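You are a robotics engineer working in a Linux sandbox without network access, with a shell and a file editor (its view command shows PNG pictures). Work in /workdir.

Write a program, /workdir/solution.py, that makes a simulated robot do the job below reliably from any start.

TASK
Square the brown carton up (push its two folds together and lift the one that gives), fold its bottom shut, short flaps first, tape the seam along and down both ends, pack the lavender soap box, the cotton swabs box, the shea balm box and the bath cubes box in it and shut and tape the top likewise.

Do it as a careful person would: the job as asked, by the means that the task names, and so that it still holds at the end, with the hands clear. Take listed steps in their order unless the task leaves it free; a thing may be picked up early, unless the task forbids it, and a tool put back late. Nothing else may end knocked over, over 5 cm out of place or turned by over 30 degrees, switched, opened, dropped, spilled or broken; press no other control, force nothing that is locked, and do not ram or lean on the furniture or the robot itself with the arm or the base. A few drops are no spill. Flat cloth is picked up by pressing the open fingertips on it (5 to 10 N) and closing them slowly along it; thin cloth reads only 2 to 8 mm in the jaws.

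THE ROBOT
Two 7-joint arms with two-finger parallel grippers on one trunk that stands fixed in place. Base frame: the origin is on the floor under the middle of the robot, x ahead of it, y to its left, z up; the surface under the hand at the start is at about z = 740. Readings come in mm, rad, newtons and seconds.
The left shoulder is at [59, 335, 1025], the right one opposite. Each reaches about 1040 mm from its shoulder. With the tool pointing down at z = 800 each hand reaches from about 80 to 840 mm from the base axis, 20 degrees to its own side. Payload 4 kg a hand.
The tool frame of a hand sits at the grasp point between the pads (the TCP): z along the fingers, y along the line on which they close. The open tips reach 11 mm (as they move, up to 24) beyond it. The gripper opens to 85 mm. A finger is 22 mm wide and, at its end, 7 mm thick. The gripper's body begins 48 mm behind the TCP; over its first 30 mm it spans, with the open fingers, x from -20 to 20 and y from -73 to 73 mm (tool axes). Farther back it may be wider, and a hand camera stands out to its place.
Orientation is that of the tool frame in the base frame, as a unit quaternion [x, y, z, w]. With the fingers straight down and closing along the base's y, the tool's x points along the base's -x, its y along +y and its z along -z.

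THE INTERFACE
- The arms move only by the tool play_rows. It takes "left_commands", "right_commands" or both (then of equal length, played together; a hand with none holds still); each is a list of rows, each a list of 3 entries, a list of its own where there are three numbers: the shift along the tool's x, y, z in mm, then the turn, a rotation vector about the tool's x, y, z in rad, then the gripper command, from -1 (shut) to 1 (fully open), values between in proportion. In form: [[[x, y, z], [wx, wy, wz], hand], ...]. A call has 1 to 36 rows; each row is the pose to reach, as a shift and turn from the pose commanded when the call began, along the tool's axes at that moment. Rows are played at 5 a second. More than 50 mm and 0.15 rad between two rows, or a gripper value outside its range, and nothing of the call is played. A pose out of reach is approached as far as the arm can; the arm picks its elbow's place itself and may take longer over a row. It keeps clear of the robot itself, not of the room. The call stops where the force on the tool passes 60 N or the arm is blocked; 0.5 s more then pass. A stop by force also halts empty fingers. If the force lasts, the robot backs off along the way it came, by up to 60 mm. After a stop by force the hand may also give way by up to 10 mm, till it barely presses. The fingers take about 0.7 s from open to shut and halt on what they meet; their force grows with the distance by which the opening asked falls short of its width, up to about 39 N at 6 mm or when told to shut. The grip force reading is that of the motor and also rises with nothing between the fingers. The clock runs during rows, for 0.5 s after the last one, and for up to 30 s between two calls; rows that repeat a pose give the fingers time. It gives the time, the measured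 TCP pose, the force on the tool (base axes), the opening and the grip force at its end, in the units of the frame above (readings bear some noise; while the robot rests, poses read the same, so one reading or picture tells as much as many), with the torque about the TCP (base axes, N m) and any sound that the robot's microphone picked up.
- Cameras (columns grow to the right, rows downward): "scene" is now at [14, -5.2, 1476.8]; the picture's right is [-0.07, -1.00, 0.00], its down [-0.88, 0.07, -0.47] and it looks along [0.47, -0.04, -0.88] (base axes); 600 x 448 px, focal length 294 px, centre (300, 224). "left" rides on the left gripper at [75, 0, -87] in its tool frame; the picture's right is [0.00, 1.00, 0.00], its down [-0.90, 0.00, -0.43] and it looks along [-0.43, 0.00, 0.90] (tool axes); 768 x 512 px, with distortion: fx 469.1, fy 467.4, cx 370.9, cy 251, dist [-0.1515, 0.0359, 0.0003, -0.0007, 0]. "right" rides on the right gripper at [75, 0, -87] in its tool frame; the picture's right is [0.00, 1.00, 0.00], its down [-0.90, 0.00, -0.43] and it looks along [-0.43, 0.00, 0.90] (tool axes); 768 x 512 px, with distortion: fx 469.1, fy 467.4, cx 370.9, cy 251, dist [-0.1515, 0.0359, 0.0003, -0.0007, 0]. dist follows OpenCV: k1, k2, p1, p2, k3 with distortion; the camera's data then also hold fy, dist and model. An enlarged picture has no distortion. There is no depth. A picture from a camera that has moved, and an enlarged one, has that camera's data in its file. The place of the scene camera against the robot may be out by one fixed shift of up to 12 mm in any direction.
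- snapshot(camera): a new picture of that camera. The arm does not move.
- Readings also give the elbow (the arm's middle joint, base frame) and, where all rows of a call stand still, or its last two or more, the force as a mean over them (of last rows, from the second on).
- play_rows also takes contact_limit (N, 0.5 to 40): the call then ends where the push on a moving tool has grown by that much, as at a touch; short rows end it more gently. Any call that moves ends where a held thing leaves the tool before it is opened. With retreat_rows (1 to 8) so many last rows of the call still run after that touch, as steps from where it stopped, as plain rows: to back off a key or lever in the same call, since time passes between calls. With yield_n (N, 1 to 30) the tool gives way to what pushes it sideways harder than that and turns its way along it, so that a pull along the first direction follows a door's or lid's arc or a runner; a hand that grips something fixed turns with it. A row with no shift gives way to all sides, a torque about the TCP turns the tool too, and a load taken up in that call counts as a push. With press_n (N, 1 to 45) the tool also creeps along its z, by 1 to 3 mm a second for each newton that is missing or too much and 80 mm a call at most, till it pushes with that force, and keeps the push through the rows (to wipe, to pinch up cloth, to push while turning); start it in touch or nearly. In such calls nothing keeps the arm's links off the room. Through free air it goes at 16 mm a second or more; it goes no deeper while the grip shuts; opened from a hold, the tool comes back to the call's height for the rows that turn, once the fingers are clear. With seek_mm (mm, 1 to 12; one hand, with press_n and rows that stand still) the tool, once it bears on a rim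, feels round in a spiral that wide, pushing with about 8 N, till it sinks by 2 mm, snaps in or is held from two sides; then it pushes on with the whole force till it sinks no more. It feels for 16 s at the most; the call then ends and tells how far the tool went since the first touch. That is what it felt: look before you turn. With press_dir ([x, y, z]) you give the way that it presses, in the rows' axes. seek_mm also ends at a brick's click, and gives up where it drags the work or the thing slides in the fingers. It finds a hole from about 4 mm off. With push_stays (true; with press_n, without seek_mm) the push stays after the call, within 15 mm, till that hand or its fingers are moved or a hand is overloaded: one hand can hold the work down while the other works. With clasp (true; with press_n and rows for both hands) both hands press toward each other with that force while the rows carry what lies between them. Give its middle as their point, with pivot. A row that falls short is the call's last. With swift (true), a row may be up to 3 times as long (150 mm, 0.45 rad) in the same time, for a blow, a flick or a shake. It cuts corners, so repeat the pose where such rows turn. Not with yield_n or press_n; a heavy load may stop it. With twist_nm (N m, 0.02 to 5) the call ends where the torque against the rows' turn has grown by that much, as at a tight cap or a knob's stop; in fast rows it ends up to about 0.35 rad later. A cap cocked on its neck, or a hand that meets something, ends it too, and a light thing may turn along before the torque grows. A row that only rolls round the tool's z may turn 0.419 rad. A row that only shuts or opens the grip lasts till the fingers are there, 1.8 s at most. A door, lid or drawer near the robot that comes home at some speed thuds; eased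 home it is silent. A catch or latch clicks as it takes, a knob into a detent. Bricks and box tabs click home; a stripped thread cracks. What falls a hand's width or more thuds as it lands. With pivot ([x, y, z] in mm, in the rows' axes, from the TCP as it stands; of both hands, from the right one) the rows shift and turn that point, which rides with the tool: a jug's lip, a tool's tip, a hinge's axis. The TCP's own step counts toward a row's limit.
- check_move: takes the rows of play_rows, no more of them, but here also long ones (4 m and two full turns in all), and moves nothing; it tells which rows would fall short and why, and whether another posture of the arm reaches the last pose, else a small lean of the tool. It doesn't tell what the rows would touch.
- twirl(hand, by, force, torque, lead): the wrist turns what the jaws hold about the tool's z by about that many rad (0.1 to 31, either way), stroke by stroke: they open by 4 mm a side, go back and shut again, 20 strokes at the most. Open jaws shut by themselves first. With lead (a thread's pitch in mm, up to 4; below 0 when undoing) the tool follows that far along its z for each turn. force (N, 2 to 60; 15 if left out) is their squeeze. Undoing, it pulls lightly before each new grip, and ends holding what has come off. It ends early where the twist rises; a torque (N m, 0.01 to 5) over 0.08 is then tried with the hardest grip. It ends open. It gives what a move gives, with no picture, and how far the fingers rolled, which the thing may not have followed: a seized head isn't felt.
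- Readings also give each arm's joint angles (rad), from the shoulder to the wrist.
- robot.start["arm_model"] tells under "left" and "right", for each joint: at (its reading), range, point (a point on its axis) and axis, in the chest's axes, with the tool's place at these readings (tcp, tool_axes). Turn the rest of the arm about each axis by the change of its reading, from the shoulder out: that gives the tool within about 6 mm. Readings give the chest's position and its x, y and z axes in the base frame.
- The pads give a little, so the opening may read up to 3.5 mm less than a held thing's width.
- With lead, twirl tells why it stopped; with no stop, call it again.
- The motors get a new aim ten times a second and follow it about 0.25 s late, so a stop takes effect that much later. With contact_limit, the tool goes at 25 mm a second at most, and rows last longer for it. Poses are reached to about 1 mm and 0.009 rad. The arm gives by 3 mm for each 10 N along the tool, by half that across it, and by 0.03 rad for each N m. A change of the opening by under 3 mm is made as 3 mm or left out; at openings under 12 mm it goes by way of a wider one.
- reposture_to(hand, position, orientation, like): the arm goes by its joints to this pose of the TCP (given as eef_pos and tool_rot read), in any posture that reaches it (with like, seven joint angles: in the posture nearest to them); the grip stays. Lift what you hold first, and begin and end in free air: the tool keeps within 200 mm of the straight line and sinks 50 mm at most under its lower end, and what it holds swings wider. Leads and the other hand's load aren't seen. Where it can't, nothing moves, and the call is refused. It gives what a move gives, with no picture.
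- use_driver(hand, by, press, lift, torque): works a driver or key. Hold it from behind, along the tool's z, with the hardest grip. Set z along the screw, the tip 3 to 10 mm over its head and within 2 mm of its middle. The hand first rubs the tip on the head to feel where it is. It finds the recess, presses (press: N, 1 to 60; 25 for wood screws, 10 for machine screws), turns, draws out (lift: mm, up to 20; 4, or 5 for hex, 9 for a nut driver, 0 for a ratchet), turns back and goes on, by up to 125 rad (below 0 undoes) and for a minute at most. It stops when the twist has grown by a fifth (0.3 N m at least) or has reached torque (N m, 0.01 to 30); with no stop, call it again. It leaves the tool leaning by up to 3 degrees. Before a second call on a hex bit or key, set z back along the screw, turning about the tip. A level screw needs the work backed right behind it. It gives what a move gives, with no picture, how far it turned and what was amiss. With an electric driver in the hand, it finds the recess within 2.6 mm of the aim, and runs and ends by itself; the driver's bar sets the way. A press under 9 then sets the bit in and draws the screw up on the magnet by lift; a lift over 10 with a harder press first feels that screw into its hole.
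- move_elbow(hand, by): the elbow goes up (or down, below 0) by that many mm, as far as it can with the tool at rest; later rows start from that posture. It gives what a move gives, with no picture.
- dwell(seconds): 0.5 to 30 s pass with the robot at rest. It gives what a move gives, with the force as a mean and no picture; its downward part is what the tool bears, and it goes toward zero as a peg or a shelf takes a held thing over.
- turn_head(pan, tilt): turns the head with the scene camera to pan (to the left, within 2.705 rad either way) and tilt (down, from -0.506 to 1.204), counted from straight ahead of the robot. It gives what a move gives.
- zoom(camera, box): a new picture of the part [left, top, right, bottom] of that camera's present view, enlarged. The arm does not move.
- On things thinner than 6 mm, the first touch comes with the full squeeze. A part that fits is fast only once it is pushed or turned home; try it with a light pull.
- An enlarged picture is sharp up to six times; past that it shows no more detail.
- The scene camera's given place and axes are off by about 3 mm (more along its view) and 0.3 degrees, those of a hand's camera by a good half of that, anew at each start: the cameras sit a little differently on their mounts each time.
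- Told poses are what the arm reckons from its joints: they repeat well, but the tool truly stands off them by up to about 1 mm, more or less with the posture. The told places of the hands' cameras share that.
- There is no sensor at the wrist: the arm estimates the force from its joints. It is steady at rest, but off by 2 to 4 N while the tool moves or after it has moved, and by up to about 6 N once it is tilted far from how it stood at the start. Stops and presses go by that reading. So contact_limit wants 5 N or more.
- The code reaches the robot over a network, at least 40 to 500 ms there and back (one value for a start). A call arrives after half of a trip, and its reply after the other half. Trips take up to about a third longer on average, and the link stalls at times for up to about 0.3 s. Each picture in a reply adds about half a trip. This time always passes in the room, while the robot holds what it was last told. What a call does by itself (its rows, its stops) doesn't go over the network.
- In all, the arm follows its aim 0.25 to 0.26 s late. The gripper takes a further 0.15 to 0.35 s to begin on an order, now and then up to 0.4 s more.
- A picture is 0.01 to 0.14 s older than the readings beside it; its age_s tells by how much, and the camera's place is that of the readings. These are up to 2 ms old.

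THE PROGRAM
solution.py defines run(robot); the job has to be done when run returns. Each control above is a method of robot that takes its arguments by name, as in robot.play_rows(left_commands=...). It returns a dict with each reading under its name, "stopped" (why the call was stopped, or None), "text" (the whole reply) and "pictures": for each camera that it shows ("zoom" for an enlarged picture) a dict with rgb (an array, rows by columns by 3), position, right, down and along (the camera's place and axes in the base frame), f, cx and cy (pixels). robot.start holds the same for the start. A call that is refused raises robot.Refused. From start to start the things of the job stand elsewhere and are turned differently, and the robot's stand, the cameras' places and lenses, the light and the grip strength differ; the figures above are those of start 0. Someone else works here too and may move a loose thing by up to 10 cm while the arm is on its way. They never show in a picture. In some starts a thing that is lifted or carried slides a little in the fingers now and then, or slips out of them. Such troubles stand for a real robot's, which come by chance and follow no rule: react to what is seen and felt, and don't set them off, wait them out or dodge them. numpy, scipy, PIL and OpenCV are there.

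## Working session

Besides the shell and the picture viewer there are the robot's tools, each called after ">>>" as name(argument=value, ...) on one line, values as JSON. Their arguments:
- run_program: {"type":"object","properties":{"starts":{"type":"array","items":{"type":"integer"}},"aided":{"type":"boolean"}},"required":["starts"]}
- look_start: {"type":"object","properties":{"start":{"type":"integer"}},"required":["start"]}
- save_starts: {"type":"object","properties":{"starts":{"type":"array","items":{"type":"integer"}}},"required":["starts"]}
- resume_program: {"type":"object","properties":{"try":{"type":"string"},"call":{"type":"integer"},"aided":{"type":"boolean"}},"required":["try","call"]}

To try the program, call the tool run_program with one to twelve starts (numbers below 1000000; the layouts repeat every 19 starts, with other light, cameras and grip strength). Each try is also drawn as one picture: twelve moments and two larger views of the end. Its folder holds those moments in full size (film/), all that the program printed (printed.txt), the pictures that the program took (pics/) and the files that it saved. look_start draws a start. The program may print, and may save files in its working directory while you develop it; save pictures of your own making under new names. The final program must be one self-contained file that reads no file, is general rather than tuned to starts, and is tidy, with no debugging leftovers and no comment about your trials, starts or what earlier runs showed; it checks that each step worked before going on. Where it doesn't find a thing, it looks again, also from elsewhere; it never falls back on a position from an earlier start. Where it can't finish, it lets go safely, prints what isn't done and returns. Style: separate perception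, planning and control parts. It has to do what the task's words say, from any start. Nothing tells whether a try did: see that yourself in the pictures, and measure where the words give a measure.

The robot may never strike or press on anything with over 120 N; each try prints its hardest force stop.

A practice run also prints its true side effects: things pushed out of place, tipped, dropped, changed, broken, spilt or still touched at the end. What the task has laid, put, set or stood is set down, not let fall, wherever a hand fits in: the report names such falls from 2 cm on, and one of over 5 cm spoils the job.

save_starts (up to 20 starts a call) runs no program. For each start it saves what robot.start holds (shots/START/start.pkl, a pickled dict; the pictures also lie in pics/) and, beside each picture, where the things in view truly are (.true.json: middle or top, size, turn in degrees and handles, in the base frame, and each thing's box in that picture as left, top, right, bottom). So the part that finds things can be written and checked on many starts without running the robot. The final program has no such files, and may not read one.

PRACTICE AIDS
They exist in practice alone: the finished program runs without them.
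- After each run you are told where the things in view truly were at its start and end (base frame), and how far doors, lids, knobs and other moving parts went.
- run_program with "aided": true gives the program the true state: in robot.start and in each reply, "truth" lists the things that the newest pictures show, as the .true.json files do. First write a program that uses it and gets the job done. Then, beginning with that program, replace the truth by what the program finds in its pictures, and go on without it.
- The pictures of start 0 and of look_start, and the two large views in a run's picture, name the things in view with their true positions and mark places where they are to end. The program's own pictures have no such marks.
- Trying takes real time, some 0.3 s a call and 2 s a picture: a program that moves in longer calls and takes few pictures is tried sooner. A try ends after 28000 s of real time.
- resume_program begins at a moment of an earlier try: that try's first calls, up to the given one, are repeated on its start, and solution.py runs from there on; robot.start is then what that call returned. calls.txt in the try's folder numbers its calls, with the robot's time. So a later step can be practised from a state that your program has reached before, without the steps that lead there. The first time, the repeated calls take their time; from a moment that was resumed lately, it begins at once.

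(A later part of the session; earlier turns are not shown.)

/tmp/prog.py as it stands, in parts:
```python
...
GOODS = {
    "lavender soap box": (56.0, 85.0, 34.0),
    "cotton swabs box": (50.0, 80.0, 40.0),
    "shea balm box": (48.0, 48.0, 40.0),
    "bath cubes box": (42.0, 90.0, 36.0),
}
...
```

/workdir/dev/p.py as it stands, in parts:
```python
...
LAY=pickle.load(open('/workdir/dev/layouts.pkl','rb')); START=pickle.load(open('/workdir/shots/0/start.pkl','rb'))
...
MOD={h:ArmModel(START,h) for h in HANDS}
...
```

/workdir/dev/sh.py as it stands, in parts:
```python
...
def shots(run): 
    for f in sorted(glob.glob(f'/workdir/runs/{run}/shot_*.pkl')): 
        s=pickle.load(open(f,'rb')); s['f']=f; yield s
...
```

```bash
cd /workdir; export OMP_NUM_THREADS=1; cat dev/m3.py | head -40; cat dev/mock.py | head -80; cat > /tmp/t.py <<'E'
exec(open('/workdir/dev/p.py').read())
for r in ('056_start1','056_start26','055_start0'):
    for s in shots(r):
        if s['tag'][0] in('box','find_box') and 'cotton' in s['tag'][1]:
            print(r,s['n'],s['tag'][0],[(n[:4],np.round(s['truth'][n]['centre']).tolist(),s['truth'][n]['yaw']) for n in GOODS if n in s['truth']])
for i,L in enumerate(LAY): print(i,np.round(L['tray'][0][:2]),L['tray'][1],np.round(L['carton'][0][:2]),L['carton'][1],L['gun'],L['edge'],np.round(L['leaf'][0][:2]))
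E
python3 /tmp/t.py
```

```text
exec(open('/workdir/dev/p.py').read())
runs=sorted(glob.glob('/workdir/runs/05[56]_start*'))
def leaf_place(L): c,u=L['leaf']; return Place(c[0],c[1],np.degrees(np.arctan2(u[1],u[0])))
for r in runs:
    k=int(r.split('start')[1]); L=LAY[k%19]; s=next(shots(r.split('/')[-1])); v=view_of(s); F=Fitter([v]); o=f'{k:3d}'
    T=s['truth']; flat=true_carton(T,{})[0]; g=T.get('red tape gun'); g=Place(*g['centre'][:2],g['yaw']) if g else Place(*L['gun'])
    for name,model,mid,span,step,true,per in (('flat',carton_model(FLAT),(460,-170,-90),(240,260,45),(12,12,4),flat,360),
        ('gun',gun_model(),(460,-560,0),(220,260,45),(12,12,7.5),g,360),
        ('tray',tray_model(),(500,180,0),(240,240,90),(16,16,6),Place(*L['tray'][0][:2],L['tray'][1]),180),
        ('leaf',leaflet_model(),(700,-220,-90),(200,240,36),(14,14,4),leaf_place(L),360),
        ('edge',table_edge_model(),(270,-170,0),(170,0,12),(6,6,2),Place(L['edge'],-170,0),360)):
        t0=time.time(); f=F.search(model,mid,span,step); d=f.values-V(true); d[2]=wrap(d[2],per)
        o+=f' |{name} {d[0]:3.0f} {d[1]:3.0f} {d[2]:4.1f} e{f.edges:.2f} c{f.colour:.2f} {time.time()-t0:.1f}s'
    print(o)
"""offline: kinematic mock of the robot; usage mock.py [layouts] [-v]"""
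import pickle,sys,os
src=''.join(open(f'/workdir/dev/s/{f}').read() for f in sorted(os.listdir('/workdir/dev/s')) if f.endswith('.py'))
exec(compile(src,'prog','exec')); exec(open('/workdir/dev/table_truth.py').read())
np.set_printoptions(precision=2,suppress=True,linewidth=200)
LAY=pickle.load(open('/workdir/dev/layouts.pkl','rb'))
def hand_balls(gap):
    t=tip_length(gap); h=gap/2+3; k=63+10*gap/85
    B=[((0,s*h,z),8) for s in (-1,1) for z in (t-8,t-22)]+[((0,s*(k-16),z),16) for s in (-1,1) for z in (-50,-75)]+[((0,s*(h+k-14)/2,-22),13) for s in (-1,1)]
    B+=[((0,0,-65),20),((0,0,-132),38),((0,0,-180),42),((0,0,-240),42),((80,0,-97),20),((-40,0,-100),17),((55,30,-148),22),((55,-30,-148),22)]
    return np.array([b[0] for b in B],float),np.array([b[1] for b in B],float)
GB=np.array([(38+28*np.cos(a),10.5+28*np.sin(a),0,27) for a in np.arange(8)*np.pi/4]+[(x,-16.5,0,16) for x in (-135,-105,-75,-45)]+[(142.5,-48.5,z,12) for z in (-15,0,15)]+[(110,-30,z,12) for z in (-15,15)])
def boxd(P,pl,hu,hw,h0,h1):
    d=(P-pl.at(0,0,(h0+h1)/2))@pl.frame; q=np.abs(d)-[hu,hw,(h1-h0)/2]
class Mock:
    class Refused(Exception): pass
    def __init__(s,n):
        s.start=pickle.load(open(f'/workdir/shots/{n}/start.pkl','rb')); s.L=LAY[n]; s.table=truth_table(s.L)
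        s.M={h:ArmModel(s.start,h) for h in HANDS}; s.q={h:np.array(s.start[h+'_joint angles']) for h in HANDS}
        s.c={h:Pose(np.array(s.start[h+'_eef_pos']),Rotation.from_quat(s.start[h+'_tool_rot']).as_matrix(),85.) for h in HANDS}
        s.worst={}; s.calls=0; s.elb=0; s.rows=0; s.hold=None; s.shape='flat'; s.job=None; s.log=[]
    def where(s):
        f=sys._getframe(); o=[]
        while f:
            if f.f_code.co_filename=='prog' and isinstance(f.f_locals.get('self'),Job) and f.f_code.co_name not in('<lambda>',): o.append(f'{f.f_code.co_name}:{f.f_lineno}')
            f=f.f_back
        return '<'.join(o[:2])
    def flag(s,k,v,lim,w):
        if v<lim: s.worst[(k,w)]=min(s.worst.get((k,w),1e9),v)
    def check(s,w,free):
        B={}
        for h in HANDS:
            p,R,P,_=s.M[h].forward(s.q[h]); b,r=hand_balls(s.c[h].gap); b=p+b@R.T
            arm=np.array([P[1]+(P[3]-P[1])*f for f in np.linspace(0,1,9)]+[P[3]+(P[5]-P[3])*f for f in np.linspace(0,1,7)[1:]])
            nb=len(b)
            if h=='right' and s.hold:
                o,G=s.hold.gun(Pose(p,R,0)); b=np.vstack([b,o+GB[:,:3]@G.T]); r=np.r_[r,GB[:,3]]
            B[h]=(np.vstack([b,arm]),np.r_[r,[47]*len(arm)]); Q,rr=B[h]; t=h[0]
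            m=np.minimum(s.q[h]-s.M[h].low,s.M[h].high-s.q[h]); s.flag(f'{t} j{m.argmin()+1}',m.min(),0.08,w)
            s.flag(t+' leaflet',(s.table.leaflet_distance(Q)-rr).min(),18,w)
            s.flag(t+' table',(Q[4:nb,2]-r[4:nb]-TABLE).min(),5,w)
            s.flag(t+' chest',(np.hypot(np.maximum(0,Q[:,0]-170),np.maximum(0,Q[:,2]-897))+np.maximum(0,np.abs(Q[:,1])-420)-rr).min(),15,w)
            s.flag(t+' column',(np.hypot(Q[:,0]+10,Q[:,1])-40-rr).min(),15,w)
            own=np.vstack([arm[:9],P[1]-65*Z]); s.flag(t+' own',(np.linalg.norm(b[:,None]-own[None],axis=2)-r[:,None]-47).min(),15,w)
            tr=Place(*s.L['tray'][0][:2],s.L['tray'][1])
            if 'pack' not in w and 'box' not in w:
                s.flag(t+' tray',(boxd(b,tr,100,140,0,12)-r).min(),4,w); s.flag(t+' goods',(boxd(b,tr,80,120,0,44)-r).min(),8,w)
            if not s.hold and 'gun' not in w:
                g=Place(*s.L['gun']); G=g.at(0,0,29)+GB[:,:3]@g.frame.T
                s.flag(t+' gun',(np.linalg.norm(b[:,None]-G[None],axis=2)-r[:,None]-GB[:,3]).min(),6,w)
            if free and s.job.carton and free in (h,'both'):
                sh=s.shape; H={'flat':10,'open':157,'inverted open':253,'inverted folded':232,'inverted':181,'lying':157,'upright open':181,'upright folded':160,'upright':108}[sh]
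                s.flag(t+' carton '+sh,(boxd(b,s.job.carton,113.5,126 if sh in('open','lying','flat') else 78.5,0,H)-r).min(),8,w)
        (a,ra),(b,rb)=B['left'],B['right']
        D=np.linalg.norm(a[:,None]-b[None],axis=2)-ra[:,None]-rb; i,j=np.unravel_index(D.argmin(),D.shape)
        N=['tip']*4+['link']*6+['body','cyl','cyl2','cyl3','cam','block','bar','bar']; A=['upper']*9+['fore']*6
        s.flag('arms '+(N+A)[i]+'-'+(N+(['roll']*8+['butt']*4+['nose']*5 if s.hold else [])+A)[j],D.min(),10,w)
    def reading(s,text=''):
        d=dict(stopped=None,text=text,time_s=0)
        for h in HANDS:
            c=s.c[h]; d.update({h+'_eef_pos':c.p,h+'_tool_rot':Rotation.from_matrix(c.R).as_quat(),h+'_opening':22. if (h=='right' and s.hold) else c.gap,h+'_joint angles':s.q[h],h+'_ft_force':np.zeros(3),h+'_gripper_force':25.,h+'_elbow':s.M[h].forward(s.q[h])[2][3]})
        return d
    def play_rows(s,left_commands=None,right_commands=None,**kw):
        C={h:c for h,c in zip(HANDS,(left_commands,right_commands)) if c}; w=s.where(); s.calls+=1
        base=dict(s.c); n=len(next(iter(C.values()))); s.rows+=n; assert n<=36
        f=sys._getframe(); names=[]
        while f: names.append(f.f_code.co_name); f=f.f_back
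        free=('both' if len(C)==2 else next(iter(C))) if ('swing' in names or 'carry' in names) else None
        for i in range(n):
            for h,c in C.items():
                d,rv,g=c[i]; new=Pose(base[h].p+base[h].R@np.array(d),base[h].R@Rotation.from_rotvec(rv).as_matrix(),(g+1)*42.5)
                assert np.linalg.norm(new.p-s.c[h].p)<=50 and np.linalg.norm(s.c[h].turn_to(new))<=0.15,w
                s.c[h]=new; s.q[h],ok=s.M[h].follow(s.q[h],new)
                if not ok:
                    for _ in range(4): s.q[h],ok=s.M[h].follow(s.q[h],new)
                    if not ok: s.flag(h[0]+' REACH',-np.linalg.norm(s.M[h].forward(s.q[h])[0]-new.p),0,w)
            if 'right' in C and 'gun' in w:
                if s.c['right'].gap<5 and not s.hold: s.hold=s.job.planner.gun_hold(Place(*s.L['gun']))
                elif s.c['right'].gap>30: s.hold=None
056_start1 213 find_box [('lave', [487.0, -139.0, 764.0], -50.0), ('cott', [515.0, 232.0, 764.0], -30.0), ('shea', [450.0, 120.0, 764.0], -30.0), ('bath', [438.0, 277.0, 762.0], -30.0)]
056_start1 215 box [('lave', [487.0, -139.0, 764.0], -50.0), ('cott', [515.0, 232.0, 764.0], -30.0), ('shea', [450.0, 120.0, 764.0], -30.0), ('bath', [438.0, 277.0, 762.0], -30.0)]
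056_start1 217 box [('lave', [487.0, -139.0, 764.0], -50.0), ('cott', [472.0, 221.0, 764.0], -30.0), ('shea', [450.0, 120.0, 764.0], -30.0), ('bath', [438.0, 277.0, 762.0], -30.0)]
056_start1 219 box [('lave', [487.0, -139.0, 764.0], -50.0), ('cott', [472.0, 221.0, 764.0], -30.0), ('shea', [450.0, 120.0, 764.0], -30.0), ('bath', [438.0, 277.0, 762.0], -30.0)]
056_start1 226 find_box [('lave', [487.0, -139.0, 764.0], -50.0), ('cott', [472.0, 221.0, 764.0], -30.0), ('shea', [450.0, 120.0, 764.0], -30.0), ('bath', [438.0, 277.0, 762.0], -30.0)]
056_start1 228 box [('lave', [487.0, -139.0, 764.0], -50.0), ('cott', [472.0, 221.0, 764.0], -30.0), ('shea', [450.0, 120.0, 764.0], -30.0), ('bath', [438.0, 277.0, 762.0], -30.0)]
056_start1 230 box [('lave', [487.0, -139.0, 764.0], -50.0), ('cott', [472.0, 221.0, 764.0], -30.0), ('shea', [450.0, 120.0, 764.0], -30.0), ('bath', [438.0, 277.0, 762.0], -30.0)]
056_start1 237 find_box [('lave', [487.0, -139.0, 764.0], -50.0), ('cott', [472.0, 221.0, 764.0], -30.0), ('shea', [450.0, 120.0, 764.0], -30.0), ('bath', [438.0, 277.0, 762.0], -30.0)]
056_start1 239 box [('lave', [487.0, -139.0, 764.0], -50.0), ('cott', [472.0, 221.0, 764.0], -30.0), ('shea', [450.0, 120.0, 764.0], -30.0), ('bath', [438.0, 277.0, 762.0], -30.0)]
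056_start1 241 box [('lave', [487.0, -139.0, 764.0], -50.0), ('cott', [472.0, 221.0, 764.0], -30.0), ('shea', [450.0, 120.0, 764.0], -30.0), ('bath', [438.0, 277.0, 762.0], -30.0)]
056_start1 247 box [('lave', [487.0, -139.0, 764.0], -50.0), ('cott', [472.0, 221.0, 764.0], -30.0), ('shea', [450.0, 120.0, 764.0], -30.0), ('bath', [437.0, 278.0, 762.0], -30.0)]
056_start26 243 find_box [('lave', [399.0, -69.0, 764.0], -35.0), ('cott', [410.0, 315.0, 764.0], 64.0), ('shea', [526.0, 257.0, 764.0], 64.0), ('bath', [370.0, 234.0, 762.0], 64.0)]
056_start26 245 box [('lave', [399.0, -69.0, 764.0], -35.0), ('cott', [410.0, 315.0, 764.0], 64.0), ('shea', [526.0, 257.0, 764.0], 64.0), ('bath', [370.0, 234.0, 762.0], 64.0)]
056_start26 247 box [('lave', [399.0, -69.0, 764.0], -35.0), ('cott', [447.0, 260.0, 764.0], 64.0), ('shea', [526.0, 257.0, 764.0], 64.0), ('bath', [370.0, 234.0, 762.0], 64.0)]
056_start26 249 box [('lave', [399.0, -69.0, 764.0], -35.0), ('cott', [447.0, 260.0, 764.0], 64.0), ('shea', [526.0, 257.0, 764.0], 64.0), ('bath', [370.0, 234.0, 762.0], 64.0)]
056_start26 260 box [('lave', [399.0, -69.0, 764.0], -35.0), ('cott', [341.0, -152.0, 767.0], 145.0), ('shea', [526.0, 257.0, 764.0], 64.0), ('bath', [370.0, 234.0, 762.0], 64.0)]
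055_start0 224 find_box [('lave', [517.0, -79.0, 764.0], -50.0), ('cott', [592.0, 238.0, 764.0], 34.0), ('shea', [666.0, 131.0, 764.0], 34.0), ('bath', [518.0, 187.0, 762.0], 34.0)]
055_start0 226 box [('lave', [517.0, -79.0, 764.0], -50.0), ('cott', [592.0, 238.0, 764.0], 34.0), ('shea', [666.0, 131.0, 764.0], 34.0), ('bath', [518.0, 187.0, 762.0], 34.0)]
055_start0 228 box [('lave', [517.0, -79.0, 764.0], -50.0), ('cott', [592.0, 238.0, 764.0], 34.0), ('shea', [666.0, 131.0, 764.0], 34.0), ('bath', [518.0, 187.0, 762.0], 34.0)]
055_start0 239 box [('lave', [517.0, -79.0, 764.0], -50.0), ('cott', [444.0, -141.0, 767.0], 130.0), ('shea', [666.0, 131.0, 764.0], 34.0), ('bath', [518.0, 187.0, 762.0], 34.0)]
0 [592. 159.] 34.0 [ 529. -145.] -95.0 (545, -559, -2) 343 [ 781. -248.]
1 [444. 199.] -30.0 [ 463. -148.] -121.0 (455, -505, -15) 250 [ 717. -214.]
2 [465. 207.] 74.0 [ 411. -220.] -121.0 (405, -575, -10) 196 [ 643. -203.]
3 [488. 260.] 29.0 [ 440. -125.] -90.0 (465, -525, -3) 247 [ 674. -180.]
4 [456. 147.] 175.0 [ 363. -181.] -61 (394, -576, 7) 229 [ 602. -271.]
5 [597. 185.] -17.0 [ 545. -192.] -56.0 (551, -559, 10) 340 [ 782. -320.]
6 [533. 200.] 85.0 [ 450. -159.] -106.0 (455, -610, -3) 244 [ 682. -227.]
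7 [448. 246.] 64.0 [369. -83.] -67.0 (390, -495, -8) 193 [ 589. -162.]
8 [363. 102.] 4.0 [ 390. -275.] -90.0 (380, -680, 0) 199 [ 624. -330.]
9 [546. 129.] 104.0 [ 447. -163.] -75.0 (450, -555, -8) 238 [ 661. -246.]
10 [430. 253.] 139.0 [403. -77.] -98.0 (390, -520, 0) 202 [ 639. -117.]
11 [586.  93.] 96.0 [ 441. -196.] -82.0 (420, -705, 0) 250 [ 609. -321.]
12 [419. 122.] 134.0 [ 436. -191.] -91.0 (381, -550, -3) 193 [ 598. -310.]
13 [522. 114.] 68.0 [ 441. -168.] -72.0 (473, -555, -1) 253 [ 764. -212.]
14 [607. 238.] 82.0 [ 440. -129.] -61.0 (510, -485, 12) 295 [ 740. -127.]
15 [607. 176.] -164.0 [ 479. -196.] -69.0 (490, -545, -15) 292 [ 722. -244.]
16 [431. 200.] -79.0 [404. -85.] -92.0 (440, -450, 15) 250 [ 697. -181.]
17 [486.  95.] 149.0 [ 482. -231.] -73.0 (485, -652, -15) 337 [ 712. -235.]
18 [555. 215.] 95.0 [ 476. -121.] -83.0 (450, -450, -5) 271 [ 673. -227.]
```

```bash
cd /workdir; export OMP_NUM_THREADS=1; sed -n 80,140p dev/mock.py; cat > /tmp/t.py <<'E'
exec(open('/workdir/dev/p.py').read())
print(LAY[0].keys()); print(LAY[0]); print(MOD['left'].low,MOD['left'].high)
E
python3 /tmp/t.py; ls shots/0 shots/0/pics
```

```text
                elif s.c['right'].gap>30: s.hold=None
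            if i%2==0 or i==n-1: s.check(w,free)
        s.log.append((w,{h:s.q[h].copy() for h in C}))
        return s.reading()
    def move_elbow(s,hand,by):
        k=s.M[hand]; q=s.q[hand]; z0=k.forward(q)[2][3][2]; w=s.where()
        for i in range(300):
            p,R,P,Ax=k.forward(q)
            if (P[3][2]-z0)*np.sign(by)>=abs(by): break
            n=np.linalg.svd(np.vstack([np.cross(Ax,p-P).T/300,Ax.T]))[2][-1]; d=k.forward(q+0.01*n)[2][3][2]-P[3][2]
            q2,ok=k.follow(q+0.02*n*np.sign(d*by),s.c[hand])
            if not ok: break
            q=q2
        s.q[hand]=q; s.elb+=1; s.check(w,None); s.flag(hand[0]+' elbow in contact',-1,0,w) if (w.split(':')[0] in ('clasp','lift_fold','fold_past_square','start_strip','finish_strip','bring_to_taping','fold_long_flap','fold_short_flaps','drag_open','slide_flat') and 'ready_elbow'==sys._getframe(2).f_code.co_name and sys._getframe(3).f_code.co_name!='prepare' and sys._getframe(5).f_code.co_name!='swing') else 0; s.log.append((w+' elbow %d'%by,{hand:q.copy()})); return s.reading()
    def reposture_to(s,hand,position,orientation,like):
        s.flag(hand[0]+' REPOSTURE',-1+2*s.where().startswith('survey'),0,s.where()); s.q[hand]=np.array(like); s.c[hand]=Pose(np.array(position),Rotation.from_quat(orientation).as_matrix(),s.c[hand].gap); return s.reading()
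class MockSight:
    def __init__(s,robot,arms): s.r=robot; s.table=robot.table
    def survey(s,a): L=s.r.L; return Place(*L['carton'][0][:2],L['carton'][1]),Place(*L['gun'])
    def carton(s,exp,shapes):
        sh=shapes[0]; s.r.shape={'tube':'flat' if sh.wall<10 else 'open','lying':'lying'}.get(sh.stand) or sh.stand+{0:' open',45:' folded',90:''}[sh.flaps[0]]
        if s.r.taped==sh.stand: s.r.shape=sh.stand
        return exp,sh
    def align(s,p,*a): return p
    def map_table(s,*a): pass
    def carton_moved(s,*a): return False
    def find_gun(s,exp,*a): return exp
    lying_gun=find_gun
    def held_gun(s,h): return h
    def untaped(s,*a): return None
    def find_box(s,name,*a):
        t=s.r.L['T'][name]; return Box(name,Place(*t['centre'][:2],t['yaw']),GOODS[name],4.)
    def box(s,b): return b
Sight=MockSight
def one(n):
    r=Mock(n); job=Job(r); r.job=job; sites=[]; r.taped=None
    def wrapm(name,before=None,after=None):
        o=getattr(job,name)
        def f(*a,**k):
            if before: before()
            x=o(*a,**k)
            if after: after()
            return x
        setattr(job,name,f)
    def st(v): r.shape=v
    wrapm('fold_past_square',after=lambda: st('open'))
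    wrapm('fold_long_flap',lambda: st(job.shape.stand),lambda: st(job.shape.stand+' folded'))
    wrapm('finish_strip',lambda: (st(job.shape.stand),setattr(r,'taped',job.shape.stand)))
    wrapm('clasp',after=lambda: st({'tube':'inverted open','inverted':'inverted','lying':'upright open'}[job.shape.stand]))
    job.arms._check_loads=lambda: None; job.arms.heard=lambda s: s=='rip'; job.arms.give=lambda h: (job.carton.u*2 if h=='right' else -job.carton.u*2)
    job.press_roller=lambda end,above,lean,f: (job.arms.move(right=job.roller(end*(WALL_ROLL-8),above,lean)),end*(WALL_ROLL-8))[1]
    err=''
    try:
        for name,step in job.steps():
            step()
            if name.split()[0] in('square','place'): sites.append('(%d %d %d p%s)'%(job.carton.x,job.carton.y,job.carton.yaw,job.pitch))
    except Trouble as e: err=str(e)
    return n,r.worst,' '.join(sites)+f' calls {r.calls} rows {r.rows} elb {r.elb} {err}',r.log
if __name__=='__main__':
    from multiprocessing import Pool
    ns=[int(a) for a in sys.argv[1:] if a[0]!='-'] or range(19); agg={}
dict_keys(['edge', 'gun', 'leaf', 'tray', 'carton', 'T'])
{'edge': 343, 'gun': (545, -559, -2), 'leaf': (array([ 781.1, -247.6,  740. ]), array([-0., -1.,  0.])), 'tray': (array([592., 159., 746.]), 34.0), 'carton': (array([ 529., -145.,  742.]), -95.0), 'T': {'brown carton': {'name': 'brown carton', 'centre': [529.0, -145.0, 742.0], 'size': [220.0, 101.0, 4.0], 'yaw': -95.0, 'tilt': 0, 'foot_top_z': [740.0, 743.0]}, 'lavender soap box': {'name': 'lavender soap box', 'centre': [592.0, 80.0, 761.0], 'size': [56.0, 85.0, 34.0], 'yaw': 34.0, 'tilt': 0, 'foot_top_z': [744.0, 778.0], 'box': [240, 158, 274, 189]}, 'brown carton inside': {'name': 'brown carton inside', 'top': [484.0, -141.0, 818.0], 'size': [208.0, 138.0], 'yaw':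 -95.0}, 'cotton swabs box': {'name': 'cotton swabs box', 'centre': [592.0, 238.0, 764.0], 'size': [50.0, 80.0, 40.0], 'yaw': 34.0, 'tilt': 0, 'foot_top_z': [744.0, 784.0], 'box': [188, 160, 222, 190]}, 'shea balm box': {'name': 'shea balm box', 'centre': [666.0, 131.0, 764.0], 'size': [48.0, 48.0, 40.0], 'yaw': 34.0, 'tilt': 0, 'foot_top_z': [744.0, 784.0], 'box': [230, 143, 252, 167]}, 'bath cubes box': {'name': 'bath cubes box', 'centre': [518.0, 187.0, 762.0], 'size': [42.0, 90.0, 36.0], 'yaw': 34.0, 'tilt': 0, 'foot_top_z': [744.0, 780.0], 'box': [202, 179, 238, 210]}, 'grey goods tray': {'name': 'grey goods tray', 'centre': [592.0, 159.0, 746.0], 'size': [200.0, 280.0, 12.0], 'yaw': 34.0, 'tilt': 0, 'foot_top_z': [740.0, 752.0], 'box': [178, 138, 286, 223]}, 'brown carton left wall': {'name': 'brown carton left wall', 'centre': [532.0, -110.0, 748.0], 'moves': 'turns', 'axis': [-1.0, 0.1, 0.0], 'pivot': [525.0, -185.0, 749.0], 'now': 2.0, 'shut_open': [90.0, 0.0], 'box': [294, 175, 345, 201]}, 'brown carton back wall': {'name': 'brown carton back wall', 'centre': [515.0, -294.0, 751.0], 'moves': 'turns', 'axis': [-1.0, 0.1, 0.0], 'pivot': [504.0, -404.0, 749.0], 'now': 178.0, 'shut_open': [90.0, 0.0], 'box': [343, 174, 419, 204]}, 'brown carton front bottom flap': {'name': 'brown carton front bottom flap', 'centre': [440.0, -136.0, 742.0], 'handles': [[414.0, -98.0, 742.0]], 'moves': 'turns', 'axis': [0.1, 1.0, 0.0], 'pivot': [478.0, -140.0, 742.0], 'now': 0.0, 'shut_open': [90.0, 0.0], 'box': [295, 203, 369, 226]}, 'brown carton left bottom flap': {'name': 'brown carton left bottom flap', 'centre': [448.0, -102.0, 748.0], 'handles': [[416.0, -123.0, 749.0]], 'moves': 'turns', 'axis': [-0.1, -0.99, 0.03], 'pivot': [486.0, -105.0, 748.0], 'now': 0.0, 'shut_open': [90.0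, 0.0], 'box': [295, 200, 345, 223]}, 'brown carton back bottom flap': {'name': 'brown carton back bottom flap', 'centre': [426.0, -286.0, 751.0], 'handles': [[393.0, -318.0, 751.0]], 'moves': 'turns', 'axis': [-0.1, -1.0, 0.0], 'pivot': [464.0, -289.0, 751.0], 'now': 0.0, 'shut_open': [90.0, 0.0], 'box': [346, 201, 422, 226]}, 'brown carton front top flap': {'name': 'brown carton front top flap', 'centre': [617.0, -153.0, 742.0], 'handles': [[647.0, -156.0, 742.0]], 'moves': 'turns', 'axis': [-0.1, -1.0, 0.0], 'pivot': [579.0, -150.0, 742.0], 'now': 0.0, 'shut_open': [90.0, 0.0], 'box': [297, 156, 344, 175]}, 'brown carton left top flap': {'name': 'brown carton left top flap', 'centre': [617.0, -118.0, 748.0], 'handles': [[646.0, -121.0, 748.0]], 'moves': 'turns', 'axis': [0.1, 0.99, -0.03], 'pivot': [579.0, -114.0, 748.0], 'now': 0.0, 'shut_open': [90.0, 0.0], 'box': [296, 156, 342, 175]}, 'brown carton back top flap': {'name': 'brown carton back top flap', 'centre': [603.0, -303.0, 751.0], 'handles': [[633.0, -305.0, 751.0]], 'moves': 'turns', 'axis': [0.1, 1.0, 0.0], 'pivot': [565.0, -299.0, 751.0], 'now': 0.0, 'shut_open': [90.0, 0.0], 'box': [343, 156, 412, 175]}, 'carton leaflet': {'name': 'carton leaflet', 'centre': [877.0, -251.0, 873.0], 'size': [420.0, 193.0, 265.0], 'yaw': -92.0, 'tilt': 0, 'foot_top_z': [740.0, 1005.0], 'box': [288, 23, 428, 130]}}}
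[-3.1 -2.2 -3.1  0.  -3.1 -2.  -3.1] [3.1 2.2 3.1 2.5 3.1 2.  3.1]
shots/0:
pics
start.pkl

shots/0/pics:
000_left.json
000_left.png
000_left.true.json
000_right.json
000_right.png
000_right.true.json
000_scene.json
000_scene.png
000_scene.true.json
```

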